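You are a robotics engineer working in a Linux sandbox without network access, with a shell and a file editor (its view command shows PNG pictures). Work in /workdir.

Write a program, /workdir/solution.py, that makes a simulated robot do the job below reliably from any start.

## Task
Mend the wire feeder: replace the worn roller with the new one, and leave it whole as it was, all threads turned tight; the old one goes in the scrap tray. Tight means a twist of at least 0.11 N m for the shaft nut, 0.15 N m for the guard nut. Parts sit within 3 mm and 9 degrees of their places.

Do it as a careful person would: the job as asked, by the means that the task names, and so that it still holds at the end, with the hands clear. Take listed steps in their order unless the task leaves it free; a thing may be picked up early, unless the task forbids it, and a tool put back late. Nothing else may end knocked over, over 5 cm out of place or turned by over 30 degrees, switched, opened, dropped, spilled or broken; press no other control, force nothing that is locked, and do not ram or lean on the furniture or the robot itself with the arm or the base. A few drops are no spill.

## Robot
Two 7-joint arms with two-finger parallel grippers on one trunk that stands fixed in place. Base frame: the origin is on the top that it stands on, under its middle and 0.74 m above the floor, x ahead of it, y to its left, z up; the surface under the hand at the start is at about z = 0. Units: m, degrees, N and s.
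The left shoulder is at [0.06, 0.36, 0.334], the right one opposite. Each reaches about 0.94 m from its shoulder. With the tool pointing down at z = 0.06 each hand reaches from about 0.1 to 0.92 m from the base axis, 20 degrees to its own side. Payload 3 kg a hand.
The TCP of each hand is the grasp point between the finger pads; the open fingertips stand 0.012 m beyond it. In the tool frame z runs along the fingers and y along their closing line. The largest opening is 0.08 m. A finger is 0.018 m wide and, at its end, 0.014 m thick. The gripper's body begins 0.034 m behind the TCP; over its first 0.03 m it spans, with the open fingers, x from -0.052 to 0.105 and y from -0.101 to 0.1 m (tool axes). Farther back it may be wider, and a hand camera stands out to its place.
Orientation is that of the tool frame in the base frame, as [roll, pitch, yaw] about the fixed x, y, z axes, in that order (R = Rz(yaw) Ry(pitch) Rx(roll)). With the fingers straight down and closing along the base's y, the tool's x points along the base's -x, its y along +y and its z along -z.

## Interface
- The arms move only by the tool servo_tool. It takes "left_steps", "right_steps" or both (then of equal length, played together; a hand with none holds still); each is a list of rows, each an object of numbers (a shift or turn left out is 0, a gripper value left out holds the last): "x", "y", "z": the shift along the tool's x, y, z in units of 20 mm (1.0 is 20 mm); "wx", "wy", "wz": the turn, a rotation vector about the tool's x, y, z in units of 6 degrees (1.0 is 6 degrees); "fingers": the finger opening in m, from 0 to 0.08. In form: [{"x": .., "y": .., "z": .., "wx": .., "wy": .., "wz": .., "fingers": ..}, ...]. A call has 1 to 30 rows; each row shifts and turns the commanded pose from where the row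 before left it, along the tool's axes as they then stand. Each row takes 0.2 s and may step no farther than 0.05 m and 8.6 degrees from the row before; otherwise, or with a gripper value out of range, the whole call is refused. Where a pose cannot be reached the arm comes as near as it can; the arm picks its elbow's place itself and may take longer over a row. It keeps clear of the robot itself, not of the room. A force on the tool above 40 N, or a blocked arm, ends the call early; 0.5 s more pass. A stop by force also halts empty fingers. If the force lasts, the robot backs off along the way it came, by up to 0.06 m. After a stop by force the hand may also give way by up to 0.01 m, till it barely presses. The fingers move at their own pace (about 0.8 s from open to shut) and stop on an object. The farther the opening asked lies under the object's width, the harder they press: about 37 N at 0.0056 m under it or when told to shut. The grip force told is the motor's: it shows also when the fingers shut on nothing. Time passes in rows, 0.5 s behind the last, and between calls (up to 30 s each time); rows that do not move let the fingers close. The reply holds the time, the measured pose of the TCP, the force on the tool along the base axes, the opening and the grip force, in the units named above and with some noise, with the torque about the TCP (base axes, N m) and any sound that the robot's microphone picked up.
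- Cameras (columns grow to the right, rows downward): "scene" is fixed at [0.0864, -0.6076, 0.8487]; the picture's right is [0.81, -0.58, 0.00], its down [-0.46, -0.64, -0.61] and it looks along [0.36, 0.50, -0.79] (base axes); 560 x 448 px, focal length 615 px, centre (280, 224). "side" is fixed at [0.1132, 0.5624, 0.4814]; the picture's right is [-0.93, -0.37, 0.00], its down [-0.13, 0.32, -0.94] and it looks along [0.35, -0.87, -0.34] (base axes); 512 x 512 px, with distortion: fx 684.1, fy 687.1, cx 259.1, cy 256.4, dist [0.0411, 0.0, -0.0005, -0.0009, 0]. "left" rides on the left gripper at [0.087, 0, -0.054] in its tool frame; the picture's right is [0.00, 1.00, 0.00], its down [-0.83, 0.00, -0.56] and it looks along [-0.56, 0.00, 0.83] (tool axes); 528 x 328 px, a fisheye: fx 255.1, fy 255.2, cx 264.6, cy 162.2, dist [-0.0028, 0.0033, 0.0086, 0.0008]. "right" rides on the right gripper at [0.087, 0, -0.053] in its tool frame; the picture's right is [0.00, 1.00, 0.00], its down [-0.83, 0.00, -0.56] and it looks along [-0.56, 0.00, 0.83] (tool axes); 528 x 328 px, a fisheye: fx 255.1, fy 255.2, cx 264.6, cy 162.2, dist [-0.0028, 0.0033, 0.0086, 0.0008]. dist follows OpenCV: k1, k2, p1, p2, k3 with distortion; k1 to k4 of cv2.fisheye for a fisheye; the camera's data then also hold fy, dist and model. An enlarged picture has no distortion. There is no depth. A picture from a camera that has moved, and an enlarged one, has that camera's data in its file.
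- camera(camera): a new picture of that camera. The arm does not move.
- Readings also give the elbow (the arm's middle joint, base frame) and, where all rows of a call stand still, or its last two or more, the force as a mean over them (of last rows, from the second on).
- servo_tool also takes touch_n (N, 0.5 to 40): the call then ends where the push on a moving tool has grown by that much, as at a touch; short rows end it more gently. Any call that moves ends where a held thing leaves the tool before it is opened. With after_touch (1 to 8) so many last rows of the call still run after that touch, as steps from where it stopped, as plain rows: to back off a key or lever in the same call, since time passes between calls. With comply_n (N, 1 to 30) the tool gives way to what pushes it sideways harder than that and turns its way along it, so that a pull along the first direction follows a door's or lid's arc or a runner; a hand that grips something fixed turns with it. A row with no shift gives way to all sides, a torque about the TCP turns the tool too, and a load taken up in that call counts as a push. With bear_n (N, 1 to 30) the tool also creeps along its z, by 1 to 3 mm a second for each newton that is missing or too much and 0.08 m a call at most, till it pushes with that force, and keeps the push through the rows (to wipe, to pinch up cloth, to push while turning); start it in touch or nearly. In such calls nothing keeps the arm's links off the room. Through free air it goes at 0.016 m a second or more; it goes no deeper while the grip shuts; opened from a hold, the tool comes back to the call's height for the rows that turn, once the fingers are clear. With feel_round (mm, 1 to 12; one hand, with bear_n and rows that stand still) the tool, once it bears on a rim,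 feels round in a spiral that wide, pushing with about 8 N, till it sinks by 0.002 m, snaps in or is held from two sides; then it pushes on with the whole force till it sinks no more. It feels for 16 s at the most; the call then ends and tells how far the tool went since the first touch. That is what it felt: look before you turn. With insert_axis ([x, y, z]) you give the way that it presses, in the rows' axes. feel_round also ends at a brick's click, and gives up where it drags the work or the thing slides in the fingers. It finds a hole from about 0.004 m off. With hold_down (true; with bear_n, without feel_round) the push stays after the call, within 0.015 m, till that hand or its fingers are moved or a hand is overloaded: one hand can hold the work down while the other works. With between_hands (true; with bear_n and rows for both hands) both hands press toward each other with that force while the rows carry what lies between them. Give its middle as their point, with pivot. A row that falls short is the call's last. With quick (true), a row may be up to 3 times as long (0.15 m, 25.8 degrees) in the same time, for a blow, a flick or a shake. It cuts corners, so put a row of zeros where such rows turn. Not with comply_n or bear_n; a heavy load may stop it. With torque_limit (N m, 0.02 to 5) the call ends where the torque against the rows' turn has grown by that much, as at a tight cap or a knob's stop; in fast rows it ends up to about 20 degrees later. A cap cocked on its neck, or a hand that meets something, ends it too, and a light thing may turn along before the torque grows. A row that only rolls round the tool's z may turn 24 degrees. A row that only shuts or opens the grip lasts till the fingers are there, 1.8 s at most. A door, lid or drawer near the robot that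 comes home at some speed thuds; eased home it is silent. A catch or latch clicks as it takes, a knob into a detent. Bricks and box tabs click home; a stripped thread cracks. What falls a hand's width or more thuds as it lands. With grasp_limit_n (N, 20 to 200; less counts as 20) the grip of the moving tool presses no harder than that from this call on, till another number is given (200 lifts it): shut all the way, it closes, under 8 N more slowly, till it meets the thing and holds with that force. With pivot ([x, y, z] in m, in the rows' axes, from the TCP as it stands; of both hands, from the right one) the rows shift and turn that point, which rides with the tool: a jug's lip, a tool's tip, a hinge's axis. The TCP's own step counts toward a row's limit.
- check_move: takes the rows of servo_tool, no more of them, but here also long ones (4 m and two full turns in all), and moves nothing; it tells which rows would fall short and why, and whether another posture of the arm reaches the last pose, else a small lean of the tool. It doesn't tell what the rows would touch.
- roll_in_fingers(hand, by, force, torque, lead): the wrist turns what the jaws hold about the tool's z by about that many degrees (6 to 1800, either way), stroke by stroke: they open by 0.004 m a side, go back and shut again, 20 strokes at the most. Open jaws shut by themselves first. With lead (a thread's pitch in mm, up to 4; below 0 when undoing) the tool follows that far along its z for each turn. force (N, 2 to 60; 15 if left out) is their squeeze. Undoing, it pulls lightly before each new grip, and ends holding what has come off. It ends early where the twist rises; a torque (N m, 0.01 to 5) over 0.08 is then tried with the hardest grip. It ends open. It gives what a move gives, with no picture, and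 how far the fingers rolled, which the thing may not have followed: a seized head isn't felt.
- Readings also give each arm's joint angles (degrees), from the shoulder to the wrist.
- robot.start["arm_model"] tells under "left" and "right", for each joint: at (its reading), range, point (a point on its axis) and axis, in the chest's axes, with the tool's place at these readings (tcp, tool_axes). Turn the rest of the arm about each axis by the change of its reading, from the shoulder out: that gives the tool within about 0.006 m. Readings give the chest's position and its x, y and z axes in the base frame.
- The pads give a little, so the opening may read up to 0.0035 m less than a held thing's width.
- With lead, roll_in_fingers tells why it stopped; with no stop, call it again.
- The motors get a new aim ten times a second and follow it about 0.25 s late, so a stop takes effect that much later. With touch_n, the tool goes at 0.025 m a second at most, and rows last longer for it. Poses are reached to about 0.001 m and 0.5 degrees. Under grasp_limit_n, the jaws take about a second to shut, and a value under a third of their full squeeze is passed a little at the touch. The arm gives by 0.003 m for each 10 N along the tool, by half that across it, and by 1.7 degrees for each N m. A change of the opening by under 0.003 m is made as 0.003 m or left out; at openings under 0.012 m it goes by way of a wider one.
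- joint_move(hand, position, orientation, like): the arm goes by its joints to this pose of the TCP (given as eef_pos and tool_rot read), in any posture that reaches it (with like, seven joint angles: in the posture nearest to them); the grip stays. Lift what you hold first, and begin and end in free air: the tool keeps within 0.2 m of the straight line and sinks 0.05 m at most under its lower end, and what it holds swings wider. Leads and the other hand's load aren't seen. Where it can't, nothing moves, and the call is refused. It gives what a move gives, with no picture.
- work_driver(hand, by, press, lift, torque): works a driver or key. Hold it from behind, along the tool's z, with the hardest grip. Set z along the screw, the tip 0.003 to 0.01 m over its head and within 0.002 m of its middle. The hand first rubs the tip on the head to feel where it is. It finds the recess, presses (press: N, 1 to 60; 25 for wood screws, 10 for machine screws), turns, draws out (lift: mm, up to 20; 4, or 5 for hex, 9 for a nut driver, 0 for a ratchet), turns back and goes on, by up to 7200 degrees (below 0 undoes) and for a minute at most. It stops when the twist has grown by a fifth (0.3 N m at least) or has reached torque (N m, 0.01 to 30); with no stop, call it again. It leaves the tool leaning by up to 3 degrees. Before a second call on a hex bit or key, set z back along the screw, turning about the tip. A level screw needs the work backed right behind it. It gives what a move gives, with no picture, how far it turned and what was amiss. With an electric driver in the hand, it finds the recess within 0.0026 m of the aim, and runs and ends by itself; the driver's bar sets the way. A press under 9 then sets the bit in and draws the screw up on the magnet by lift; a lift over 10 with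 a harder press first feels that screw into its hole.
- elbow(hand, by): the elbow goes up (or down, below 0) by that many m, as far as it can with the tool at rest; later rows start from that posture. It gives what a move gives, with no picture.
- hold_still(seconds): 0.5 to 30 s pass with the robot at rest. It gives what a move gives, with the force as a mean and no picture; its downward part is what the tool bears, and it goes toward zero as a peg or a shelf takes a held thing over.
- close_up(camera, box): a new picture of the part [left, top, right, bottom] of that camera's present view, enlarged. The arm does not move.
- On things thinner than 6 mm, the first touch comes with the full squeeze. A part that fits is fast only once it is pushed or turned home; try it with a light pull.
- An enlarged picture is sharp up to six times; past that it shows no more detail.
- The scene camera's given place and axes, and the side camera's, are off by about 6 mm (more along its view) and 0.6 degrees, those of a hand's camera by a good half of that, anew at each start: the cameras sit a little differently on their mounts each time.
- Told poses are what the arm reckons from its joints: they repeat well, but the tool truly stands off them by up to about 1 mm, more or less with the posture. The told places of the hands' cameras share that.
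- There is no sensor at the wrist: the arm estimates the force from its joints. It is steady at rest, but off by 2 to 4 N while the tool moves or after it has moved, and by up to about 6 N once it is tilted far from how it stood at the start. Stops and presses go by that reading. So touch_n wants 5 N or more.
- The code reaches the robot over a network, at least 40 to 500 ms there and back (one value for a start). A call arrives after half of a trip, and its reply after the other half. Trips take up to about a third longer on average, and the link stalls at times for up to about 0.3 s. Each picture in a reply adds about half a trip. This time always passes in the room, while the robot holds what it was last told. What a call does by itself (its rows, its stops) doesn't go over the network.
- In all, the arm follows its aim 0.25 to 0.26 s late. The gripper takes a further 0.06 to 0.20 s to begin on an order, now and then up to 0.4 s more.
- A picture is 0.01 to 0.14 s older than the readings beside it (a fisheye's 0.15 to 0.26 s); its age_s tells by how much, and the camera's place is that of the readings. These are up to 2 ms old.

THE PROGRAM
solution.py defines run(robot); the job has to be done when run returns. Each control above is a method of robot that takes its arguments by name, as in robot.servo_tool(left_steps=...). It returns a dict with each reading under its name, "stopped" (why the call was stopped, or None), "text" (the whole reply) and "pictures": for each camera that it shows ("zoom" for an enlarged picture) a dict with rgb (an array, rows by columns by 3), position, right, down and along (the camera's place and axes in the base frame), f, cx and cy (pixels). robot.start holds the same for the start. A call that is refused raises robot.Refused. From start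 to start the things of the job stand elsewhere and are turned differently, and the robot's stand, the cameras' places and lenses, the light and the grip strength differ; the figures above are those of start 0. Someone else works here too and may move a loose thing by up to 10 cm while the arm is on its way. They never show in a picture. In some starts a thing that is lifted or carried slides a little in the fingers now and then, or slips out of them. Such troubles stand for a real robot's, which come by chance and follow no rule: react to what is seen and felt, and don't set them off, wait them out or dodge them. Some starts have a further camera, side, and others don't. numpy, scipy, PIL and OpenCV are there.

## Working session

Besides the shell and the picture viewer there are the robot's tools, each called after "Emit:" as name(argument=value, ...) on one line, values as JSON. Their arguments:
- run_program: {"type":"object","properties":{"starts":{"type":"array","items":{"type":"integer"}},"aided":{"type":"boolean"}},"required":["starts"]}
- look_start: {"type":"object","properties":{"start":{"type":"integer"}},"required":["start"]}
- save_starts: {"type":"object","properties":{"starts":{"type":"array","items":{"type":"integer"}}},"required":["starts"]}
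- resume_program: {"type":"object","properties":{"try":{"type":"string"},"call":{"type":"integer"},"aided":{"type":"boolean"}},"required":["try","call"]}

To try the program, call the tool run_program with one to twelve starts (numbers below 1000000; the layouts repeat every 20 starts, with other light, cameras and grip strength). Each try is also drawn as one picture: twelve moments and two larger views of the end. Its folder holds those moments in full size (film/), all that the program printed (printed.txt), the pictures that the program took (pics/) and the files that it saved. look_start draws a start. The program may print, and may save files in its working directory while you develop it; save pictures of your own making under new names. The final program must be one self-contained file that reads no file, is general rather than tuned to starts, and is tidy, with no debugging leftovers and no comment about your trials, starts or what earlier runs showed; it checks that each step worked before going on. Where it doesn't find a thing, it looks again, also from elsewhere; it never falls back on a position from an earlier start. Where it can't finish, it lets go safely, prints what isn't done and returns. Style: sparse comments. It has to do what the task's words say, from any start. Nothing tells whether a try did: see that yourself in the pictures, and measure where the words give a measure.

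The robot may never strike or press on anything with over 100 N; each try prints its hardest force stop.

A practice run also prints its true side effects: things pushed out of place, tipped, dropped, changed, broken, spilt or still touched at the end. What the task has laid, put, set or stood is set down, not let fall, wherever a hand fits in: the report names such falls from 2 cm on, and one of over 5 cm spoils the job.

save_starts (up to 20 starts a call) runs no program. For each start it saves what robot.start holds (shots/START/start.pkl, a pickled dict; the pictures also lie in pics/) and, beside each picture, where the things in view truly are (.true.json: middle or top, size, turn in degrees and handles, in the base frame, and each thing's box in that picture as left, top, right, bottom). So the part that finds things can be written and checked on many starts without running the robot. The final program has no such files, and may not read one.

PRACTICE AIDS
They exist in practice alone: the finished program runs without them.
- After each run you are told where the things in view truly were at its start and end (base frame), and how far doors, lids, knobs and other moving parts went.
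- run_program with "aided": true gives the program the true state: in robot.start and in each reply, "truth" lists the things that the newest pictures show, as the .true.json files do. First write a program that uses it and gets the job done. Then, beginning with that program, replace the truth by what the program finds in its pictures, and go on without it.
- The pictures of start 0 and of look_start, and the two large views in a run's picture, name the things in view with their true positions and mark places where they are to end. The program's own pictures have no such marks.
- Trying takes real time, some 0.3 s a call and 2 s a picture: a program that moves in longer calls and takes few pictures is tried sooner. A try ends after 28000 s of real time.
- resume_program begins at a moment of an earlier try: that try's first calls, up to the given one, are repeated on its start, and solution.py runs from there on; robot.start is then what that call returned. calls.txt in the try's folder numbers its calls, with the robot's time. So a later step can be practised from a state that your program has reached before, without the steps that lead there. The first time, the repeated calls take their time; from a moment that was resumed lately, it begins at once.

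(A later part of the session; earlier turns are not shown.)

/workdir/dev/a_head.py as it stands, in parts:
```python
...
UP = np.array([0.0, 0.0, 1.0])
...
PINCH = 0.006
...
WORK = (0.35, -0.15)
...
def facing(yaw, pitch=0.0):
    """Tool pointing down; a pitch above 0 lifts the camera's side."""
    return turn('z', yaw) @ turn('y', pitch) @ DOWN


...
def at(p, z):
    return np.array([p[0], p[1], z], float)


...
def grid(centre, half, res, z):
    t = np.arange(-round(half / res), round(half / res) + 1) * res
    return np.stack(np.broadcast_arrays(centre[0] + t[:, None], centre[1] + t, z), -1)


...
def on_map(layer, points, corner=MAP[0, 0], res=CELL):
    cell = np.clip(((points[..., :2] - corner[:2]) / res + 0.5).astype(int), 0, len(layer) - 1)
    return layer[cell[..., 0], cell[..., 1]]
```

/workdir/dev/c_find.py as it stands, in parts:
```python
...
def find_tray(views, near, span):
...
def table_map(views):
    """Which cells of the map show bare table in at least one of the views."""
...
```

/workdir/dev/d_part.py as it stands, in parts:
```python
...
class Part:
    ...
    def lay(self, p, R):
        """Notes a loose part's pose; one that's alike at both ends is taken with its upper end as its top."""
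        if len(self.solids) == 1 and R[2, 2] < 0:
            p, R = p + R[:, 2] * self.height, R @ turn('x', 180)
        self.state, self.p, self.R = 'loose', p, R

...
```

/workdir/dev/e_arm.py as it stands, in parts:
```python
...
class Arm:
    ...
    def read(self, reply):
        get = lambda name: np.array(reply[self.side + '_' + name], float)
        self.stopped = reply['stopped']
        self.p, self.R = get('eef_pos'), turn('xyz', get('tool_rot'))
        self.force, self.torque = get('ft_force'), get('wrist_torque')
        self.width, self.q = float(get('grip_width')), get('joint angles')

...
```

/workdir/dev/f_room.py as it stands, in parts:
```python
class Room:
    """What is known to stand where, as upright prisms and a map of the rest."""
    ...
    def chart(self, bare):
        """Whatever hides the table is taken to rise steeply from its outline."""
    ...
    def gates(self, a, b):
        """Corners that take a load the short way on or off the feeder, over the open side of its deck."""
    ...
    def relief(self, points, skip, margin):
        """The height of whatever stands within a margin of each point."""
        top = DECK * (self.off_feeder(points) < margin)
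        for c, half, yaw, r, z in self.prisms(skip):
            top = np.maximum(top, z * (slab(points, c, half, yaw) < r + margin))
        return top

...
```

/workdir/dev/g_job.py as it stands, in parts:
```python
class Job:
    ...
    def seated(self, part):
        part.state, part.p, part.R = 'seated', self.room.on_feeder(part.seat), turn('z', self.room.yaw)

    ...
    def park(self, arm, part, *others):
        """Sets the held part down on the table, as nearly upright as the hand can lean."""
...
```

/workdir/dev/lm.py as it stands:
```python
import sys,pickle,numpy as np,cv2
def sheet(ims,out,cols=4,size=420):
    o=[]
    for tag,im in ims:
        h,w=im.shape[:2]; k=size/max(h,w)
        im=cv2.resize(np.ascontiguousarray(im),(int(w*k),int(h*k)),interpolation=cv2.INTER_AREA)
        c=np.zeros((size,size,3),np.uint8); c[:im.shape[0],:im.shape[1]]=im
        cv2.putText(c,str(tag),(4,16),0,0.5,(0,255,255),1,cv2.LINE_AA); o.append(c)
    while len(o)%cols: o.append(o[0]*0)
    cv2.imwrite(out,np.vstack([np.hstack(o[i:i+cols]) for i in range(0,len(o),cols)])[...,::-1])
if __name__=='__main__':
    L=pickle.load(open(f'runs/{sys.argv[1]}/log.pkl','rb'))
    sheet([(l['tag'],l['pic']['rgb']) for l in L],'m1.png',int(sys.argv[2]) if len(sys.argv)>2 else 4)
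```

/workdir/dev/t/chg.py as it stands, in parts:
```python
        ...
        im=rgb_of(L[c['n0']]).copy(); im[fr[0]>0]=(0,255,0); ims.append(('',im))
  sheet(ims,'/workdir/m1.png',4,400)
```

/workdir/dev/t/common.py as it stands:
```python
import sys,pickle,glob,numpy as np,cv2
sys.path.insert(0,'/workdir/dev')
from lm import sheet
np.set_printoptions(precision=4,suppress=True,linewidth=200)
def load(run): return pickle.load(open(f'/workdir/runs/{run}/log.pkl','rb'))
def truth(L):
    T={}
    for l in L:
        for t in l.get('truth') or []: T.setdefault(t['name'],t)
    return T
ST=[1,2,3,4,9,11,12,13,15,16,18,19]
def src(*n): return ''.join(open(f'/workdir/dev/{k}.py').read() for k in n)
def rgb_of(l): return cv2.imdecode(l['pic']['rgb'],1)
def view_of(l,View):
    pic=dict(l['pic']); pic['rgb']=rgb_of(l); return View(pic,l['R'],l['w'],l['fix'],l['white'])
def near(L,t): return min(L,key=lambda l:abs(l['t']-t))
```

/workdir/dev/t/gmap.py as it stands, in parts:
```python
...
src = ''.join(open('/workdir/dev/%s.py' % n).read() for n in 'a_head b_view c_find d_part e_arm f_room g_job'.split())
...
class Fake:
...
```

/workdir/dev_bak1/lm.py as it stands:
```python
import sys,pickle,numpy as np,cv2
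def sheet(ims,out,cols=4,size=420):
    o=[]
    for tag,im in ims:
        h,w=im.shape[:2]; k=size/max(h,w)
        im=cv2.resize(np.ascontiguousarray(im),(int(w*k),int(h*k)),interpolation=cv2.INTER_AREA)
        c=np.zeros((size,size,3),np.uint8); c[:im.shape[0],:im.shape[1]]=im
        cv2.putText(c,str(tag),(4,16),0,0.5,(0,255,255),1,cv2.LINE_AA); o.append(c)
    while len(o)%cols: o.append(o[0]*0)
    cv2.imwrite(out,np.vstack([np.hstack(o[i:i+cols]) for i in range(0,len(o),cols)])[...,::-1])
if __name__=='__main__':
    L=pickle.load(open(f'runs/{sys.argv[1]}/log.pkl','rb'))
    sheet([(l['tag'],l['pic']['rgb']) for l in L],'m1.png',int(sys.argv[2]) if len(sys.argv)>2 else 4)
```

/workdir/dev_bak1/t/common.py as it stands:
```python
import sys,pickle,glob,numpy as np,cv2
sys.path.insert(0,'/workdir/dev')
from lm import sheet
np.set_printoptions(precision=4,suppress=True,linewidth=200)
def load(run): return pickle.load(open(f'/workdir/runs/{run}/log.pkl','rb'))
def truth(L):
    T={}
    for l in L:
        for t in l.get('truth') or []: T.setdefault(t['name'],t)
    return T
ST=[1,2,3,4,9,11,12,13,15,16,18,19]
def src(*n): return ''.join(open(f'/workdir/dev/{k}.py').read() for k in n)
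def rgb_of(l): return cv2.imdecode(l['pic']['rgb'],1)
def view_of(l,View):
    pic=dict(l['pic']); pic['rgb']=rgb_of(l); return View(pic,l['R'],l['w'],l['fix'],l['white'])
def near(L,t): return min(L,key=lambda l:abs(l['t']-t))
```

Emit:
run_program(starts=[252,253,254,255,256,257,258,259,260,261,262,263], aided=true)

```text
start 252: the program ran to its end; ended at 3017 s after 1377 calls; force stops 0; side effects: none; picture: runs/042_start252/film.png
truly, at the start (base frame, m): new roller middle [0.435, -0.098, 0.008], turned -123.0 degrees; shaft collar middle [0.318, -0.13, 0.069], turned -90.0 degrees; pressure yoke middle [0.345, -0.13, 0.06], turned -90.0 degrees; roller guard middle [0.318, -0.13, 0.106], turned -90.0 degrees; shaft nut middle [0.318, -0.13, 0.082], turned -90.0 degrees; guard nut middle [0.318, -0.178, 0.109], turned -90.0 degrees; worn roller middle [0.318, -0.13, 0.057], turned -90.0 degrees; scrap top [0.35, -0.344, 0.004], turned -93.0 degrees; feeder leaflet middle [0.588, -0.113, 0.133], turned -89.0 degrees; spool nut middle [0.33, 0.0, 0.098], turned -90.0 degrees; wire spool middle [0.33, 0.0, 0.068], turned -90.0 degrees; scrap tray middle [0.35, -0.344, 0.015], turned -93.0 degrees; centre disc middle [0.425, 0.27, 0.014], turned 90.0 degrees
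truly, at the end (base frame, m): new roller middle [0.435, -0.098, 0.008], turned -123.0 degrees; shaft collar middle [0.318, -0.13, 0.069], turned -90.0 degrees; pressure yoke middle [0.345, -0.13, 0.06], turned -90.0 degrees; roller guard middle [0.096, -0.146, 0.013], turned -54.0 degrees; shaft nut middle [0.318, -0.13, 0.082], turned -90.0 degrees; guard nut middle [0.211, -0.114, 0.01], turned -90.0 degrees; worn roller middle [0.318, -0.13, 0.057], turned -90.0 degrees; scrap top [0.35, -0.344, 0.004], turned -93.0 degrees; spoon leaf middle [0.345, 0.332, 0.034], turned -90.0 degrees; petal holder middle [0.425, 0.355, 0.019], turned -90.0 degrees; flower leaflet middle [0.589, 0.495, 0.133], turned -90.0 degrees; spoon leaf middle [0.275, 0.332, 0.034], turned -90.0 degrees; centre disc middle [0.425, 0.27, 0.014], turned 90.0 degrees; stem parts board middle [0.325, 0.315, 0.011], turned -90.0 degrees; stem sleeve middle [0.215, 0.37, 0.028], turned 90.0 degrees; stem sleeve middle [0.215, 0.315, 0.028], turned 90.0 degrees
inj slip guard z111; found guard [-175   23   20] t139; found guard [-189    3   20] t139; found guard [-194    2   18] t41; found guard [-200    0   21] t138; found guard [-203   -5   21] t139; found guard [-211   -9   20] t139; found guard [-216  -11   20] t140; found guard [-221  -14   20] t140; found guard [-225  -19   17] t41; Stopped: the guard could not be picked up. Not done: fit the new roller, fit the collar, fit the shaft nut, fit the yoke, fit the guard, fit the guard nut, put the worn roller in the tray.

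start 253: the program ran to its end; ended at 1050 s after 566 calls; force stops 4, the hardest at 40 N; side effects: none; picture: runs/042_start253/film.png
truly, at the start (base frame, m): new roller middle [0.305, -0.339, 0.008], turned -82.0 degrees; shaft collar middle [0.368, -0.13, 0.069], turned -90.0 degrees; pressure yoke middle [0.395, -0.13, 0.06], turned -90.0 degrees; roller guard middle [0.368, -0.13, 0.106], turned -90.0 degrees; shaft nut middle [0.368, -0.13, 0.082], turned -90.0 degrees; guard nut middle [0.368, -0.178, 0.109], turned -90.0 degrees; worn roller middle [0.368, -0.13, 0.057], turned -90.0 degrees; scrap top [0.414, -0.301, 0.004], turned -79.0 degrees; feeder leaflet middle [0.641, -0.115, 0.133], turned -88.0 degrees; spool nut middle [0.38, 0.0, 0.098], turned -90.0 degrees; wire spool middle [0.38, 0.0, 0.068], turned -90.0 degrees; scrap tray middle [0.414, -0.301, 0.015], turned -79.0 degrees
truly, at the end (base frame, m): new roller middle [0.368, -0.13, 0.057], turned -1.0 degrees; shaft collar middle [0.304, -0.065, 0.004], turned -86.0 degrees; pressure yoke middle [0.268, 0.093, 0.015], turned 0.0 degrees; roller guard middle [0.226, -0.058, 0.011], turned 180.0 degrees; shaft nut middle [0.257, 0.03, 0.009], turned 134.0 degrees; guard nut middle [0.258, -0.13, 0.01], turned -105.0 degrees; worn roller middle [0.413, -0.303, 0.012], turned 145.0 degrees; scrap top [0.414, -0.301, 0.004], turned -79.0 degrees; spool nut middle [0.38, 0.0, 0.098], turned -90.0 degrees; wire spool middle [0.38, 0.0, 0.068], turned -90.0 degrees; stem sleeve middle [0.265, 0.26, 0.028], turned 90.0 degrees; stem sleeve middle [0.265, 0.315, 0.028], turned 90.0 degrees; spoon leaf middle [0.325, 0.332, 0.034], turned -90.0 degrees; stem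 sleeve middle [0.265, 0.37, 0.028], turned 90.0 degrees; stem parts board middle [0.375, 0.315, 0.011], turned -90.0 degrees; spoon leaf middle [0.395, 0.332, 0.034], turned -90.0 degrees
inj slip collar z86; found collar [ 0  0 65] t0; inj slip collar z64; found collar [-63  65   0] t0; found collar [-64  64   0] t0; found collar [-64  64   0] t0; found collar [-64  65   0] t0; found collar [-64  65   0] t0; found collar [-64  64   0] t0; found collar [-64  65   0] t0; found collar [-64  65   0] t0; found collar [-64  64   0] t0; Stopped: the collar could not be picked up. Not done: fit the collar, fit the shaft nut, fit the yoke, fit the guard, fit the guard nut.
found yoke [-100  224   -1] t5;

start 254: the program ran to its end; ended at 1143 s after 671 calls; force stops 0; side effects: none; picture: runs/042_start254/film.png
truly, at the start (base frame, m): new roller middle [0.27, -0.193, 0.008], turned 76.0 degrees; shaft collar middle [0.368, -0.13, 0.069], turned -90.0 degrees; pressure yoke middle [0.395, -0.13, 0.06], turned -90.0 degrees; roller guard middle [0.368, -0.13, 0.106], turned -90.0 degrees; shaft nut middle [0.368, -0.13, 0.082], turned -90.0 degrees; guard nut middle [0.368, -0.178, 0.109], turned -90.0 degrees; worn roller middle [0.368, -0.13, 0.057], turned -90.0 degrees; scrap top [0.33, -0.322, 0.004], turned -35.0 degrees; feeder leaflet middle [0.598, -0.128, 0.133], turned -96.0 degrees; spool nut middle [0.38, 0.0, 0.098], turned -90.0 degrees; wire spool middle [0.38, 0.0, 0.068], turned -90.0 degrees; scrap tray middle [0.33, -0.322, 0.015], turned -35.0 degrees
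truly, at the end (base frame, m): new roller middle [0.368, -0.13, 0.057], turned 89.0 degrees; shaft collar middle [0.367, -0.13, 0.069], turned -73.0 degrees; pressure yoke middle [0.395, -0.13, 0.06], turned -90.0 degrees; roller guard middle [0.368, -0.13, 0.106], turned -90.0 degrees; shaft nut middle [0.368, -0.13, 0.082], turned 117.0 degrees; guard nut middle [0.368, -0.178, 0.108], turned 156.0 degrees; worn roller middle [0.33, -0.322, 0.012], turned -171.0 degrees; scrap top [0.33, -0.322, 0.004], turned -35.0 degrees; spoon leaf middle [0.395, 0.332, 0.034], turned -90.0 degrees; spoon leaf middle [0.325, 0.332, 0.034], turned -90.0 degrees; petal holder middle [0.475, 0.355, 0.019], turned -90.0 degrees; stem sleeve middle [0.265, 0.37, 0.028], turned 90.0 degrees; stem sleeve middle [0.265, 0.315, 0.028], turned 90.0 degrees; stem parts board middle [0.375, 0.315, 0.011], turned -90.0 degrees; centre disc middle [0.475, 0.27, 0.014], turned 90.0 degrees; stem sleeve middle [0.265, 0.26, 0.028], turned 90.0 degrees
inj slip worn roller z86; found worn roller [ 0  0 49] t0; slip new roller z59; found new roller [-89 -29   0] t0; inj slip new roller z90; found new roller [-28   0  44] t1; inj slip new roller z67; found new roller [-34   0  44] t4; inj slip guard z105; found guard [-138    2   12] t22; The feeder is mended.

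start 255: the program ran to its end; ended at 695 s after 330 calls; force stops 0; side effects: none; picture: runs/042_start255/film.png
truly, at the start (base frame, m): new roller middle [0.202, -0.248, 0.008], turned 86.0 degrees; shaft collar middle [0.368, -0.13, 0.069], turned -90.0 degrees; pressure yoke middle [0.395, -0.13, 0.06], turned -90.0 degrees; roller guard middle [0.368, -0.13, 0.106], turned -90.0 degrees; shaft nut middle [0.368, -0.13, 0.082], turned -90.0 degrees; guard nut middle [0.368, -0.178, 0.109], turned -90.0 degrees; worn roller middle [0.368, -0.13, 0.057], turned -90.0 degrees; scrap top [0.317, -0.278, 0.004], turned -123.0 degrees; feeder leaflet middle [0.605, -0.031, 0.133], turned -87.0 degrees; spool nut middle [0.38, 0.0, 0.098], turned -90.0 degrees; wire spool middle [0.38, 0.0, 0.068], turned -90.0 degrees; scrap tray middle [0.317, -0.278, 0.015], turned -123.0 degrees
truly, at the end (base frame, m): new roller middle [0.368, -0.13, 0.057], turned 90.0 degrees; shaft collar middle [0.266, -0.093, 0.006], turned 73.0 degrees; pressure yoke middle [0.395, -0.13, 0.06], turned -91.0 degrees; roller guard middle [0.226, -0.058, 0.011], turned 180.0 degrees; shaft nut middle [0.258, 0.031, 0.009], turned 142.0 degrees; guard nut middle [0.258, -0.131, 0.01], turned -102.0 degrees; worn roller middle [0.316, -0.278, 0.012], turned -169.0 degrees; scrap top [0.317, -0.278, 0.004], turned -123.0 degrees; spoon leaf middle [0.395, 0.332, 0.034], turned -90.0 degrees; spoon leaf middle [0.325, 0.332, 0.034], turned -90.0 degrees; petal holder middle [0.475, 0.355, 0.019], turned -90.0 degrees; stem sleeve middle [0.265, 0.37, 0.028], turned 90.0 degrees; stem sleeve middle [0.265, 0.315, 0.028], turned 90.0 degrees; stem parts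 board middle [0.375, 0.315, 0.011], turned -90.0 degrees; centre disc middle [0.475, 0.27, 0.014], turned 90.0 degrees; stem sleeve middle [0.265, 0.26, 0.028], turned 90.0 degrees
inj slip collar z84; found collar [ 0  0 65] t0; inj slip collar z96; found collar [-101   36    0] t0; Stopped: the collar is out of reach. Not done: fit the collar, fit the shaft nut, fit the yoke, fit the guard, fit the guard nut.

start 256: the program ran to its end; ended at 847 s after 497 calls; force stops 0; side effects: none; picture: runs/042_start256/film.png
truly, at the start (base frame, m): new roller middle [0.464, -0.16, 0.008], turned -20.0 degrees; shaft collar middle [0.368, -0.13, 0.069], turned -90.0 degrees; pressure yoke middle [0.395, -0.13, 0.06], turned -90.0 degrees; roller guard middle [0.368, -0.13, 0.106], turned -90.0 degrees; shaft nut middle [0.368, -0.13, 0.082], turned -90.0 degrees; guard nut middle [0.368, -0.178, 0.109], turned -90.0 degrees; worn roller middle [0.368, -0.13, 0.057], turned -90.0 degrees; scrap top [0.42, -0.306, 0.004], turned -92.0 degrees; feeder leaflet middle [0.614, -0.048, 0.133], turned -94.0 degrees; spool nut middle [0.38, 0.0, 0.098], turned -90.0 degrees; wire spool middle [0.38, 0.0, 0.068], turned -90.0 degrees; scrap tray middle [0.42, -0.306, 0.015], turned -92.0 degrees
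truly, at the end (base frame, m): new roller middle [0.368, -0.13, 0.057], turned -1.0 degrees; shaft collar middle [0.369, -0.13, 0.069], turned -72.0 degrees; pressure yoke middle [0.499, -0.118, 0.015], turned -78.0 degrees; roller guard middle [0.226, -0.059, 0.011], turned -180.0 degrees; shaft nut middle [0.368, -0.13, 0.082], turned 99.0 degrees; guard nut middle [0.257, -0.131, 0.01], turned -104.0 degrees; worn roller middle [0.421, -0.307, 0.012], turned 153.0 degrees; scrap top [0.42, -0.306, 0.004], turned -92.0 degrees; spoon leaf middle [0.395, 0.332, 0.034], turned -90.0 degrees; spoon leaf middle [0.325, 0.332, 0.034], turned -90.0 degrees; petal holder middle [0.475, 0.355, 0.019], turned -90.0 degrees; stem sleeve middle [0.265, 0.37, 0.028], turned 90.0 degrees; stem sleeve middle [0.265, 0.315, 0.028], turned 90.0 degrees; stem parts board middle [0.375, 0.315, 0.011], turned -90.0 degrees; centre disc middle [0.475, 0.27, 0.014], turned 90.0 degrees; stem sleeve middle [0.265, 0.26, 0.028], turned 90.0 degrees
inj slip yoke z111; found yoke [145  16  14] t90; found new roller [-199  -41    0] t0; inj slip new roller z44; found new roller [-141  -21    0] t0; Stopped: the yoke is out of reach. Not done: fit the yoke, fit the guard, fit the guard nut.

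start 257: the program ran to its end; ended at 672 s after 345 calls; force stops 0; side effects: none; picture: runs/042_start257/film.png
truly, at the start (base frame, m): new roller middle [0.254, -0.222, 0.008], turned -135.0 degrees; shaft collar middle [0.368, -0.13, 0.069], turned -90.0 degrees; pressure yoke middle [0.395, -0.13, 0.06], turned -90.0 degrees; roller guard middle [0.368, -0.13, 0.106], turned -90.0 degrees; shaft nut middle [0.368, -0.13, 0.082], turned -90.0 degrees; guard nut middle [0.368, -0.178, 0.109], turned -90.0 degrees; worn roller middle [0.368, -0.13, 0.057], turned -90.0 degrees; scrap top [0.43, -0.307, 0.004], turned -87.0 degrees; feeder leaflet middle [0.617, -0.05, 0.133], turned -92.0 degrees; spool nut middle [0.38, 0.0, 0.098], turned -90.0 degrees; wire spool middle [0.38, 0.0, 0.068], turned -90.0 degrees; centre disc middle [0.475, 0.27, 0.014], turned 90.0 degrees; scrap tray middle [0.43, -0.307, 0.015], turned -87.0 degrees; petal holder middle [0.475, 0.355, 0.019], turned -90.0 degrees
truly, at the end (base frame, m): new roller middle [0.368, -0.13, 0.057], turned -89.0 degrees; shaft collar middle [0.333, 0.068, 0.004], turned -90.0 degrees; pressure yoke middle [0.395, -0.13, 0.06], turned -90.0 degrees; roller guard middle [0.227, -0.058, 0.011], turned 180.0 degrees; shaft nut middle [0.258, 0.03, 0.009], turned 134.0 degrees; guard nut middle [0.258, -0.13, 0.01], turned 127.0 degrees; worn roller middle [0.429, -0.308, 0.012], turned 137.0 degrees; scrap top [0.43, -0.307, 0.004], turned -87.0 degrees; spoon leaf middle [0.395, 0.332, 0.034], turned -90.0 degrees; spoon leaf middle [0.325, 0.332, 0.034], turned -90.0 degrees; petal holder middle [0.475, 0.355, 0.019], turned -90.0 degrees; stem sleeve middle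 [0.265, 0.37, 0.028], turned 90.0 degrees; stem sleeve middle [0.265, 0.315, 0.028], turned 90.0 degrees; stem parts board middle [0.375, 0.315, 0.011], turned -90.0 degrees; centre disc middle [0.475, 0.27, 0.014], turned 90.0 degrees; stem sleeve middle [0.265, 0.26, 0.028], turned 90.0 degrees
inj slip collar z86; found collar [ 0  0 65] t0; slip collar z60; found collar [-22 206   0] t0; inj slip new roller z37; found new roller [-107  -72    0] t0; found collar [-35 198   0] t0; Stopped: the collar is out of reach. Not done: fit the collar, fit the shaft nut, fit the yoke, fit the guard, fit the guard nut.

start 258: the program ran to its end; ended at 740 s after 333 calls; force stops 0; side effects: none; picture: runs/042_start258/film.png
truly, at the start (base frame, m): new roller middle [0.266, -0.383, 0.008], turned -179.0 degrees; shaft collar middle [0.368, -0.13, 0.069], turned -90.0 degrees; pressure yoke middle [0.395, -0.13, 0.06], turned -90.0 degrees; roller guard middle [0.368, -0.13, 0.106], turned -90.0 degrees; shaft nut middle [0.368, -0.13, 0.082], turned -90.0 degrees; guard nut middle [0.368, -0.178, 0.109], turned -90.0 degrees; worn roller middle [0.368, -0.13, 0.057], turned -90.0 degrees; scrap top [0.248, -0.228, 0.004], turned -90.0 degrees; spool nut middle [0.38, 0.0, 0.098], turned -90.0 degrees; feeder leaflet middle [0.591, -0.202, 0.133], turned -89.0 degrees; wire spool middle [0.38, 0.0, 0.068], turned -90.0 degrees
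truly, at the end (base frame, m): new roller middle [0.266, -0.383, 0.008], turned -179.0 degrees; shaft collar middle [0.291, -0.056, 0.008], turned -170.0 degrees; pressure yoke middle [0.395, -0.13, 0.06], turned -90.0 degrees; roller guard middle [0.226, -0.034, 0.011], turned 9.0 degrees; shaft nut middle [0.26, 0.038, 0.009], turned 136.0 degrees; guard nut middle [0.258, -0.114, 0.01], turned -93.0 degrees; worn roller middle [0.368, -0.13, 0.057], turned -90.0 degrees; scrap top [0.248, -0.228, 0.004], turned -90.0 degrees; spoon leaf middle [0.395, 0.332, 0.034], turned -90.0 degrees; spoon leaf middle [0.325, 0.332, 0.034], turned -90.0 degrees; petal holder middle [0.475, 0.355, 0.019], turned -90.0 degrees; stem sleeve middle [0.265, 0.37, 0.028], turned 90.0 degrees; stem sleeve middle [0.265, 0.315, 0.028], turned 90.0 degrees; stem parts board middle [0.375, 0.315, 0.011], turned -90.0 degrees; centre disc middle [0.475, 0.27, 0.014], turned 90.0 degrees; stem sleeve middle [0.265, 0.26, 0.028], turned 90.0 degrees
slip shaft nut z20; found shaft nut [-108  167    0] t0; inj slip collar z88; found collar [-75  35   8] t88; found collar [-78  55   8] t90; found collar [-75  59   8] t87; found collar [-76  70   8] t88; Stopped: the collar is out of reach. Not done: fit the new roller, fit the collar, fit the shaft nut, fit the yoke, fit the guard, fit the guard nut, put the worn roller in the tray.

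start 259: the program ran to its end; ended at 1113 s after 641 calls; force stops 0; side effects: none; picture: runs/042_start259/film.png
truly, at the start (base frame, m): new roller middle [0.275, -0.358, 0.008], turned 116.0 degrees; shaft collar middle [0.368, -0.13, 0.069], turned -90.0 degrees; pressure yoke middle [0.395, -0.13, 0.06], turned -90.0 degrees; roller guard middle [0.368, -0.13, 0.106], turned -90.0 degrees; shaft nut middle [0.368, -0.13, 0.082], turned -90.0 degrees; guard nut middle [0.368, -0.178, 0.109], turned -90.0 degrees; worn roller middle [0.368, -0.13, 0.057], turned -90.0 degrees; scrap top [0.378, -0.349, 0.004], turned 79.0 degrees; spool nut middle [0.38, 0.0, 0.098], turned -90.0 degrees; feeder leaflet middle [0.557, -0.098, 0.133], turned -92.0 degrees; wire spool middle [0.38, 0.0, 0.068], turned -90.0 degrees; scrap tray middle [0.378, -0.349, 0.015], turned 79.0 degrees; centre disc middle [0.475, 0.27, 0.014], turned 90.0 degrees
truly, at the end (base frame, m): new roller middle [0.368, -0.13, 0.057], turned -180.0 degrees; shaft collar middle [0.369, -0.129, 0.069], turned -78.0 degrees; pressure yoke middle [0.395, -0.13, 0.06], turned -90.0 degrees; roller guard middle [0.368, -0.13, 0.106], turned 90.0 degrees; shaft nut middle [0.368, -0.13, 0.082], turned 110.0 degrees; guard nut middle [0.368, -0.178, 0.108], turned 45.0 degrees; worn roller middle [0.375, -0.35, 0.012], turned 65.0 degrees; scrap top [0.378, -0.349, 0.004], turned 79.0 degrees; spoon leaf middle [0.395, 0.332, 0.034], turned -90.0 degrees; spoon leaf middle [0.325, 0.332, 0.034], turned -90.0 degrees; petal holder middle [0.475, 0.355, 0.019], turned -90.0 degrees; stem sleeve middle [0.265, 0.37, 0.028], turned 90.0 degrees; stem sleeve middle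 [0.265, 0.315, 0.028], turned 90.0 degrees; stem parts board middle [0.375, 0.315, 0.011], turned -90.0 degrees; centre disc middle [0.475, 0.27, 0.014], turned 90.0 degrees; stem sleeve middle [0.265, 0.26, 0.028], turned 90.0 degrees
slip worn roller z66; found worn roller [ -99 -192   18] t90; found worn roller [-118  -75    0] t0; inj slip guard nut z122; found guard nut [  0 -48 104] t0; The feeder is mended.

start 260: the program ran to its end; ended at 1040 s after 588 calls; force stops 2, the hardest at 43 N; side effects: none; picture: runs/042_start260/film.png
truly, at the start (base frame, m): new roller middle [0.288, -0.252, 0.008], turned 86.0 degrees; shaft collar middle [0.368, -0.13, 0.069], turned -90.0 degrees; pressure yoke middle [0.395, -0.13, 0.06], turned -90.0 degrees; roller guard middle [0.368, -0.13, 0.106], turned -90.0 degrees; shaft nut middle [0.368, -0.13, 0.082], turned -90.0 degrees; guard nut middle [0.368, -0.178, 0.109], turned -90.0 degrees; worn roller middle [0.368, -0.13, 0.057], turned -90.0 degrees; scrap top [0.377, -0.346, 0.004], turned -15.0 degrees; feeder leaflet middle [0.623, -0.209, 0.133], turned -88.0 degrees; spool nut middle [0.38, 0.0, 0.098], turned -90.0 degrees; scrap tray middle [0.377, -0.346, 0.015], turned -15.0 degrees; wire spool middle [0.38, 0.0, 0.068], turned -90.0 degrees
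truly, at the end (base frame, m): new roller middle [0.368, -0.13, 0.057], turned 1.0 degrees; shaft collar middle [0.368, -0.13, 0.069], turned -72.0 degrees; pressure yoke middle [0.395, -0.13, 0.06], turned -91.0 degrees; roller guard middle [0.368, -0.13, 0.106], turned -90.0 degrees; shaft nut middle [0.368, -0.13, 0.082], turned 88.0 degrees; guard nut middle [0.368, -0.178, 0.108], turned 37.0 degrees; worn roller middle [0.377, -0.346, 0.012], turned -57.0 degrees; scrap top [0.377, -0.346, 0.004], turned -15.0 degrees; spoon leaf middle [0.395, 0.332, 0.034], turned -90.0 degrees; petal holder middle [0.475, 0.355, 0.019], turned -90.0 degrees; stem parts board middle [0.375, 0.315, 0.011], turned -90.0 degrees; centre disc middle [0.475, 0.27, 0.014], turned 90.0 degrees; flower leaflet middle [0.639, 0.495, 0.133], turned -90.0 degrees
inj slip guard z54; found guard [-141   32    0] t0; inj slip yoke z92; found yoke [27  0 45] t0; inj slip worn roller z69; found worn roller [ 0  0 49] t0; inj slip new roller z53; found new roller [-80 -59   0] t0; The feeder is mended.

start 261: the program ran to its end; ended at 1660 s after 986 calls; force stops 0; side effects: none; picture: runs/042_start261/film.png
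truly, at the start (base frame, m): new roller middle [0.208, -0.195, 0.008], turned -112.0 degrees; shaft collar middle [0.318, -0.23, 0.069], turned -90.0 degrees; pressure yoke middle [0.345, -0.23, 0.06], turned -90.0 degrees; roller guard middle [0.318, -0.23, 0.106], turned -90.0 degrees; shaft nut middle [0.318, -0.23, 0.082], turned -90.0 degrees; guard nut middle [0.318, -0.278, 0.109], turned -90.0 degrees; worn roller middle [0.318, -0.23, 0.057], turned -90.0 degrees; scrap top [0.273, -0.419, 0.004], turned -93.0 degrees; feeder leaflet middle [0.58, -0.18, 0.133], turned -94.0 degrees; spool nut middle [0.33, -0.1, 0.098], turned -90.0 degrees; wire spool middle [0.33, -0.1, 0.068], turned -90.0 degrees; centre disc middle [0.425, 0.17, 0.014], turned 90.0 degrees; scrap tray middle [0.273, -0.419, 0.015], turned -93.0 degrees
truly, at the end (base frame, m): new roller middle [0.318, -0.23, 0.057], turned -89.0 degrees; shaft collar middle [0.318, -0.231, 0.069], turned -92.0 degrees; pressure yoke middle [0.345, -0.23, 0.06], turned -90.0 degrees; roller guard middle [0.318, -0.23, 0.106], turned -90.0 degrees; shaft nut middle [0.318, -0.23, 0.082], turned 111.0 degrees; guard nut middle [0.318, -0.278, 0.108], turned -153.0 degrees; worn roller middle [0.268, -0.414, 0.012], turned -128.0 degrees; scrap top [0.273, -0.419, 0.004], turned -93.0 degrees; flower leaflet middle [0.589, 0.395, 0.133], turned -90.0 degrees; spoon petal middle [0.413, 0.54, 0.049], turned 0.0 degrees; spoon leaf middle [0.345, 0.232, 0.034], turned -90.0 degrees; spoon petal middle [0.323, 0.54, 0.049], turned 0.0 degrees; flower stand middle [0.31, 0.395, 0.095], turned -90.0 degrees; petal holder middle [0.425, 0.255, 0.019], turned -90.0 degrees; scrap tray middle [0.273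, -0.419, 0.015], turned -93.0 degrees; spoon leaf middle [0.275, 0.232, 0.034], turned -90.0 degrees
inj slip yoke z100; found yoke [  90 -202   15] t90; inj slip worn roller z90; found worn roller [ 0  0 49] t0; inj slip yoke z65; found yoke [116 -54  30] t177; inj slip yoke z83; found yoke [104 -43  31] t177; found yoke [-127  236   32] t176; found yoke [-109   44    0] t60; found yoke [-114    6    0] t56; found worn roller [ -50 -183    4] t0; The feeder is mended.

start 262: the program ran to its end; ended at 891 s after 472 calls; force stops 0; side effects: none; picture: runs/042_start262/film.png
truly, at the start (base frame, m): new roller middle [0.257, -0.205, 0.008], turned -129.0 degrees; shaft collar middle [0.368, -0.23, 0.069], turned -90.0 degrees; pressure yoke middle [0.395, -0.23, 0.06], turned -90.0 degrees; roller guard middle [0.368, -0.23, 0.106], turned -90.0 degrees; shaft nut middle [0.368, -0.23, 0.082], turned -90.0 degrees; guard nut middle [0.368, -0.278, 0.109], turned -90.0 degrees; worn roller middle [0.368, -0.23, 0.057], turned -90.0 degrees; scrap top [0.247, -0.44, 0.004], turned 167.0 degrees; feeder leaflet middle [0.603, -0.194, 0.133], turned -91.0 degrees; spool nut middle [0.38, -0.1, 0.098], turned -90.0 degrees; wire spool middle [0.38, -0.1, 0.068], turned -90.0 degrees; scrap tray middle [0.247, -0.44, 0.015], turned 167.0 degrees; centre disc middle [0.475, 0.17, 0.014], turned 90.0 degrees
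truly, at the end (base frame, m): new roller middle [0.257, -0.205, 0.008], turned -128.0 degrees; shaft collar middle [0.293, -0.229, 0.004], turned -64.0 degrees; pressure yoke middle [0.363, 0.086, 0.015], turned 0.0 degrees; roller guard middle [0.25, -0.002, 0.011], turned -90.0 degrees; shaft nut middle [0.345, 0.029, 0.009], turned -128.0 degrees; guard nut middle [0.258, -0.131, 0.01], turned -97.0 degrees; worn roller middle [0.28, -0.17, 0.018], turned 111.0 degrees; scrap top [0.247, -0.44, 0.004], turned 167.0 degrees; centre disc middle [0.475, 0.17, 0.014], turned 90.0 degrees; spool nut middle [0.38, -0.1, 0.098], turned -90.0 degrees; stem parts board middle [0.375, 0.215, 0.011], turned -90.0 degrees; stem sleeve middle [0.265, 0.16, 0.028], turned 90.0 degrees; wire spool middle [0.38, -0.1, 0.068], turned -90.0 degrees; spoon leaf middle [0.395, 0.232, 0.034], turned -90.0 degrees; spoon leaf middle [0.325, 0.232, 0.034], turned -90.0 degrees; stem sleeve middle [0.265, 0.215, 0.028], turned 90.0 degrees
inj slip shaft nut z32; found shaft nut [-23 259   0] t0; inj slip collar z64; found collar [-74   1   0] t0; inj slip worn roller z76; found worn roller [-79  60  17] t89; found worn roller [-80  71  17] t90; found worn roller [-80  63  17] t89; found worn roller [-80  62  17] t89; found worn roller [-80  63  17] t89; found worn roller [-80  62  17] t89; found worn roller [-80  63  17] t89; found worn roller [-80  63  17] t89; found worn roller [-80  62  17] t89; Stopped: the worn roller could not be picked up. Not done: fit the new roller, fit the collar, fit the shaft nut, fit the yoke, fit the guard, fit the guard nut, put the worn roller in the tray.
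found yoke [ -4 317   0] t4;

start 263: the program ran to its end; ended at 353 s after 166 calls; force stops 0; side effects: none; picture: runs/042_start263/film.png
truly, at the start (base frame, m): new roller middle [0.383, -0.279, 0.008], turned -130.0 degrees; shaft collar middle [0.368, -0.13, 0.069], turned -90.0 degrees; pressure yoke middle [0.395, -0.13, 0.06], turned -90.0 degrees; roller guard middle [0.368, -0.13, 0.106], turned -90.0 degrees; shaft nut middle [0.368, -0.13, 0.082], turned -90.0 degrees; guard nut middle [0.368, -0.178, 0.109], turned -90.0 degrees; worn roller middle [0.368, -0.13, 0.057], turned -90.0 degrees; scrap top [0.235, -0.213, 0.004], turned 22.0 degrees; spool nut middle [0.38, 0.0, 0.098], turned -90.0 degrees; wire spool middle [0.38, 0.0, 0.068], turned -90.0 degrees; feeder leaflet middle [0.628, -0.114, 0.133], turned -91.0 degrees; centre disc middle [0.475, 0.27, 0.014], turned 90.0 degrees
truly, at the end (base frame, m): new roller middle [0.383, -0.279, 0.008], turned -130.0 degrees; shaft collar middle [0.368, -0.13, 0.069], turned -90.0 degrees; pressure yoke middle [0.395, -0.13, 0.06], turned -90.0 degrees; roller guard middle [0.225, -0.018, 0.011], turned 0.0 degrees; shaft nut middle [0.368, -0.13, 0.082], turned -90.0 degrees; guard nut middle [0.258, -0.09, 0.01], turned -99.0 degrees; worn roller middle [0.368, -0.13, 0.057], turned -90.0 degrees; scrap top [0.235, -0.213, 0.004], turned 22.0 degrees; spoon leaf middle [0.395, 0.332, 0.034], turned -90.0 degrees; spoon leaf middle [0.325, 0.332, 0.034], turned -90.0 degrees; petal holder middle [0.475, 0.355, 0.019], turned -90.0 degrees; stem sleeve middle [0.265, 0.37, 0.028], turned 90.0 degrees; stem sleeve middle [0.265, 0.315, 0.028], turned 90.0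 degrees; stem parts board middle [0.375, 0.315, 0.011], turned -90.0 degrees; centre disc middle [0.475, 0.27, 0.014], turned 90.0 degrees; stem sleeve middle [0.265, 0.26, 0.028], turned 90.0 degrees
inj slip yoke z64; found yoke [28  0 50] t9; Stopped: the yoke does not come free. Not done: fit the new roller, fit the collar, fit the shaft nut, fit the yoke, fit the guard, fit the guard nut, put the worn roller in the tray.
```

```bash
cd /workdir; c() { sed 's/  */ /g; s/\[ /[/g; s/ \]/]/g; s/ | est.*true/ true/' | cut -c1-${1:-150}; }; g() { grep -v "^ *File\|^    [a-z]\|\^^\|swing_to\|> locate\|> search\|^$" ; }; echo 253; awk '/SLIP/{n++} n>=2' runs/042_start253/log.txt | g | c | sed -n 3,16p; echo 262; awk '/SLIP/{n++} n>=3' runs/042_start262/log.txt | g | grep -v "fit_pose\|locate ->" | c | sed -n 2,18p; echo 263;  awk '/SLIP/{n++} n>=1' runs/042_start263/log.txt | g | c | head -16; grep -h "passed its" runs/042_start260/log.txt -B1 | c 120
```

```text
253
 529.6 locate -> (-0.0153 [304.4 -64.7 1.] y151/p180) true [304 -65 4] y-86.0 t0
 569.8 fit_pose 3 views 0.44 [257.4 -124.8 22.8] t13 true [304 -65 4] y-86.0 t0
 569.8 locate -> (-0.6806 [257.7 -125.6 18.9] y-54/p168) true [304 -65 4] y-86.0 t0
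 591.1 fit_pose 3 views 0.42 [228.1 -46. 26.1] t113 true [304 -65 4] y-86.0 t0
 591.1 locate -> (-0.2044 [228.1 -49.7 27.7] y-102/p64) true [304 -65 4] y-86.0 t0
 613.1 fit_pose 3 views 0.44 [261.3 32.9 21.4] t10 true [304 -65 4] y-86.0 t0
 613.1 locate -> (-0.1835 [260.8 32.5 17.4] y-23/p-175) true [304 -65 4] y-86.0 t0
 635.1 fit_pose 3 views 0.65 [304.6 -64.7 4.6] t0 true [304 -65 4] y-86.0 t0
 635.1 locate -> (0.0345 [304.6 -64.7 0.6] y-130/p-180) true [304 -65 4] y-86.0 t0
 635.1 > fit collar #349
 635.1 > pick L collar #349
 635.1 choose L [1560] collar -> ([304. -64.7 14.6] y2/p-6 0.0288)
 645.6 inspect L collar [304.6 -64.7 0.] 0.0120 -> True true [304 -65 4] y-86.0 t0
 648.9 still_there L collar -> False | tcp [306.2 -65.2 56.1] F [-1.4 2.6 12.7] w 0.0289 true [304 -65 4] y-86.0 t0
262
 475.6 > pick L worn roller #278
 475.6 choose L [444] worn roller -> None
 475.6 > nudge L worn roller #278
 475.6 choose L [18] worn roller -> ([287.7 -210.6 25.4] y10/p0 0.0000 [-3.1 17.7 0.])
 500.1 creep 0.0254 -> False | tcp [287.9 -209.9 24.3] F [1.7 0. -0.5] w 0.0
 522.0 nudge -> True | tcp [323.7 -189. 169.9] F [-0.2 2.5 -1.3] w 0.0801 true [281 -161 18] y110.0 t90
 522.0 pick -> False | tcp [323.7 -189. 169.9] F [-0.2 2.5 -1.3] w 0.0801 true [281 -161 18] y110.0 t90
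 522.0 > pick L worn roller #301
 522.0 choose L [404] worn roller -> None
 522.0 > nudge L worn roller #301
 522.0 choose L [22] worn roller -> ([287.4 -119.8 27.9] y-10/p-24 0.0000 [-3.1 -17.7 0.])
 543.0 creep 0.0279 -> False | tcp [287.1 -120.4 28.2] F [0.2 0.4 -2.9] w 0.0
 565.0 nudge -> True | tcp [322.2 -178.3 170.] F [0.2 1.6 -2.] w 0.0801 true [280 -170 18] y111.0 t90
 565.0 pick -> False | tcp [322.2 -178.3 170.] F [0.2 1.6 -2.] w 0.0801 true [280 -170 18] y111.0 t90
 565.0 > pick L worn roller #320
 565.0 choose L [400] worn roller -> None
 565.0 > nudge L worn roller #320
263
 234.3 SLIP yoke [395.4 -130.5 64.]
 266.2 fit_pose 3 views 0.56 [395. -130.9 65.5] t9 true [394 -130 66] y-90.0 t5
 266.2 locate -> (0.1022 [397.2 -130.4 50.2] y-180/p-171) true [394 -130 66] y-90.0 t5
 266.2 > remove yoke #132
 298.4 > pick R yoke #136
 298.4 choose R [96] yoke -> ([392.7 -131.5 84.8] y-180/p3 0.0800)
 317.5 creep 0.0848 -> False | tcp [392.8 -131.6 84.8] F [0. 3.6 1.8] w 0.0796
 319.5 close_on R yoke -> True | tcp [392.4 -131. 84.9] F [-0.5 4.2 0.7] w 0.0695 true [394 -130 66] y-90.0 t5
 322.2 creep 0.1105 -> True | tcp [392.4 -131. 84.8] F [-0.1 5.5 0.1] w 0.0695
 324.9 creep 0.1105 -> True | tcp [392.8 -131. 84.7] F [-4. 3.9 1.1] w 0.0695
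 327.7 creep 0.1105 -> True | tcp [392.7 -131.2 84.5] F [-1. 5.8 0.] w 0.0695
 330.5 creep 0.1105 -> True | tcp [393.1 -131.1 84.7] F [-0.4 3.4 -0.1] w 0.0695
 333.2 creep 0.1105 -> True | tcp [392.6 -131. 84.9] F [2.5 4.4 -0.3] w 0.0695
 335.9 creep 0.1105 -> True | tcp [392.7 -131.1 84.9] F [0.9 3.4 -0.1] w 0.0695
 335.9 Traceback (most recent call last):
<run_path>.Stuck: the yoke does not come free
 468.2 > locate worn roller [380. -135.1 0.] 0.0700 #241
 469.8 #243 servo_tool STOP stopped in row 3 (left hand): the force on the tool passed its limit at 43 N (the readings a
--
 774.8 close_on L shaft nut -> True | tcp [368. -130.1 91.9] F [1.3 -2. 1.6] w 0.0228 true [368 -130 83] y-164.0 t0
 777.7 #414 servo_tool STOP stopped in row 12 (left hand): the force on the tool passed its limit at 40 N (the readings 
```

```bash
cd /workdir; c() { sed 's/  */ /g; s/\[ /[/g; s/ \]/]/g; s/ | est.*true/ true/' | cut -c1-${1:-150}; }; g() { grep -v "^ *File\|^    [a-z]\|\^^\|swing_to\|> locate\|> search\|^$\|locate ->\|Traceback\|During" ; }; for s in 255 257 258 256; do echo $s; tac runs/042_start$s/log.txt | awk '{print} /fit_pose/{exit}' | tac | g | awk '/no reach/{n++; if(n>1) next} 1' | grep "fit_pose\|choose\|nudge\|no reach\|pick" | c | head -9; done; echo 252; awk '/SLIP/{n++} n>=1' runs/042_start252/log.txt | g | c | head -14
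```

```text
255
 490.3 fit_pose 3 views 0.85 [266.4 -93.8 5.7] t12 true [266 -93 6] y73.0 t16
 511.1 choose L [1176] worn roller -> ([315.4 -278.1 23.4] y-169/p-0 0.0454)
 534.3 > pick L new roller #263
 534.3 no reach: ow 4, 5, 6 (row 4: the arm would meet the other arm; short by 0.007 m and 6.0 deg
 534.3 choose L [1560] new roller -> ([204.3 -246.7 18.5] y-133/p-24 0.0514)
 543.8 pick -> False | tcp [204.2 -246.3 170.1] F [-0.5 0. -0.9] w 0.0515 true [202 -248 8] y86.0 t0
 543.8 > pick L new roller #268
 543.8 choose L [1560] new roller -> ([203.3 -248.1 18.7] y-142/p-18 0.0514)
 559.5 pick -> True | tcp [202.5 -248.3 18.4] F [0.1 0.1 1.7] w 0.0375 true [202 -248 8] y86.0 t0
257
 604.6 fit_pose 3 views 0.82 [332. 68. 4.1] t1 true [333 68 4] y-90.0 t0
 604.6 nudge -> True | tcp [303.8 75.9 170.] F [-1.3 -2.5 1.] w 0.0799 true [333 68 4] y-90.0 t0
 604.6 pick -> False | tcp [303.8 75.9 170.] F [-1.3 -2.5 1.] w 0.0799 true [333 68 4] y-90.0 t0
 604.6 > pick L collar #321
 604.6 choose L [1560] collar -> None
 604.6 > nudge L collar #321
 604.6 choose L [0] collar -> None
 604.6 nudge -> False | tcp [303.8 75.9 170.] F [-1.3 -2.5 1.] w 0.0799 true [333 68 4] y-90.0 t0
 621.4 choose R [1] yoke -> ([395. -130.4 80.3] y-0/p0 0.0780)
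258
 672.8 fit_pose 3 views 0.83 [291.5 -55.6 8.5] t88 true [291 -56 8] y-170.0 t90
 672.8 nudge -> True | tcp [252.1 -71.3 170.3] F [-0.6 1.1 -1.1] w 0.0794 true [291 -56 8] y-170.0 t90
 672.8 pick -> False | tcp [252.1 -71.3 170.3] F [-0.6 1.1 -1.1] w 0.0794 true [291 -56 8] y-170.0 t90
 672.8 > pick L collar #307
 672.8 choose L [440] collar -> None
 672.8 > nudge L collar #307
 672.8 choose L [0] collar -> None
 672.8 nudge -> False | tcp [252.1 -71.3 170.3] F [-0.6 1.1 -1.1] w 0.0794 true [291 -56 8] y-170.0 t90
 690.0 choose R [1] yoke -> ([394.9 -129.9 80.5] y-0/p-0 0.0780)
256
 620.2 fit_pose 3 views 0.79 [227.3 -151.1 7.1] t1 true [227 -152 8] y-17.0 t0
 620.2 > pick L new roller #354
 620.2 choose L [1560] new roller -> ([227.3 -151.1 19.] y-6/p0 0.0514)
 634.3 pick -> False | tcp [227.3 -151.7 169.7] F [1.7 0.1 -2.4] w 0.0515 true [227 -152 8] y-17.0 t0
 634.3 > pick L new roller #358
 634.3 choose L [1560] new roller -> ([227.9 -151.3 19.] y-106/p0 0.0514)
 647.0 pick -> True | tcp [227.2 -152.2 19.2] F [-0.5 -1.3 -0.6] w 0.0376 true [227 -152 8] y-17.0 t0
 669.9 > pick L collar #378
 669.9 choose L [1560] collar -> ([369.6 134.2 13.7] y-93/p0 0.0288)
252
 214.5 SLIP guard [274.5 -53.5 111.5]
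 234.1 fit_pose 3 views 0.33 [353.2 -96.8 130.1] t38 true [150 -106 13] y-86.0 t139
 290.6 fit_pose 3 views 0.52 [150.2 -106.2 12.4] t139 true [150 -106 13] y-86.0 t139
 290.6 > pick L guard #136
 290.6 choose L [0] guard -> None
 290.6 > nudge L guard #136
 290.6 choose L [179] guard -> ([182.6 -43.2 25.1] y-120/p0 0.0000 [-26.5 -45.9 0.])
 314.5 creep 0.0251 -> False | tcp [183.2 -43.4 25.] F [0.7 -0.2 1.9] w 0.0
 343.1 fit_pose 3 views 0.41 [135. -122.3 13.2] t139 true [135 -123 13] y-61.0 t139
 393.0 fit_pose 3 views 0.43 [134.9 -123.2 12.2] t139 true [135 -123 13] y-61.0 t139
 421.3 fit_pose 3 views 0.34 [256.4 -71.6 32.2] t83 true [135 -123 13] y-61.0 t139
 448.6 fit_pose 3 views 0.32 [124.9 -107.6 13.9] t143 true [135 -123 13] y-61.0 t139
 480.8 fit_pose 3 views 0.32 [124.6 -129.6 28.1] t39 true [135 -123 13] y-61.0 t139
 510.6 fit_pose 3 views 0.36 [324.5 -111.9 129.7] t143 true [135 -123 13] y-61.0 t139
```

```bash
cd /workdir; cat > dev/t/rooms.py <<'E'
import sys, re, pickle, glob; sys.path.insert(0, '/workdir/dev/t')
from common import *
exec(src(*'a_head b_view c_find d_part e_arm f_room g_job'.split()))
out = {}
for d in sorted(glob.glob('/workdir/runs/04[02]_start*')):
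    run = d.split('/')[-1]; s = int(run.split('start')[1]) % 20
    if s in out: continue
    L = load(run); end = open(d + '/log.txt').read().split(' end ')[-1]
    v = [float(x) for x in re.findall(r'-?[\d.]+(?:e-?\d+)?', end)]
    views = []
    for l in L[:3]:
        l = dict(l, fix=L[7]['fix'], white=L[7]['white']); views.append(view_of(l, View))
    room = Room([]); room.shaft, room.yaw = np.array(v[:3]) / 1e3, v[3]
    _, room.tray, room.tray_yaw = find_tray(views, WORK, 0.35)
    room.chart(table_map(views))
    out[s] = dict(room.__dict__, new=L[7]['truth']['new roller']['c'])
pickle.dump(out, open('/workdir/dev/t/rooms.pkl', 'wb')); print(sorted(out))
E
python3 dev/t/rooms.py; cat > dev/t/spots.py <<'E'
import sys, pickle; sys.path.insert(0, '/workdir/dev/t')
from gmap import *
import cv2, time
R = pickle.load(open('/workdir/dev/t/rooms.pkl', 'rb'))
tiles = []
for s in sorted(R):
    j = Job(Fake()); r = j.room
    for k in 'shaft yaw tray tray_yaw table unknown skyline'.split(): setattr(r, k, R[s][k])
    for p in j.parts[:-1]: j.seated(p)
    j.new.lay(at(R[s]['new'], 0), np.eye(3)); j.yoke.state = 'held'
    arm = j.left; paths = []
    for part in (j.guard_nut, j.guard, j.shaft_nut, j.collar) + ((j.worn,) if s in (1, 2) else ()):
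        arm.p = arm.aim_p = part.p + UP * 0.03; arm.R = arm.aim_R = facing(-90)
        part.state = 'held'; part.twist = arm.R.T; part.offset = np.array([0, 0, part.waist + PINCH]); arm.load = part
        def sd(a, pt, plan):
            paths.append([arm.p, *r.gates(arm.p, plan[0]), plan[0]]); pt.lay(at(plan[0], 0), plan[1] @ pt.twist); return True
        j.set_down = sd
        j.park(arm, part, *([j.right] if part is j.worn else []))
    G = grid((0.3, -0.1), 0.33, 0.002, 0)[25:-25]
    h = np.maximum(r.relief(G, None, 0), on_map(r.unknown, G))
    im = cv2.applyColorMap(np.uint8(np.clip(np.sqrt(h / 0.2), 0, 1) * 255), cv2.COLORMAP_VIRIDIS)
    for path in paths: cv2.polylines(im, [np.int32([((q[:2] - G[0, 0, :2]) / 0.002)[::-1] for q in path])], False, (255, 255, 255))
    im = np.ascontiguousarray(im[::-1, ::-1]); cv2.putText(im, str(s), (4, 16), 0, 0.5, (0, 0, 255)); tiles.append(im)
cv2.imwrite('/workdir/m1.png', np.vstack([np.hstack(tiles[i:i + 5]) for i in range(0, 20, 5)]))
E
time python3 dev/t/spots.py
```

```text
[0, 1, 2, 3, 4, 5, 6, 7, 8, 9, 10, 11, 12, 13, 14, 15, 16, 17, 18, 19]
real	0m8.116s
user	0m7.611s
sys	0m0.444s
```

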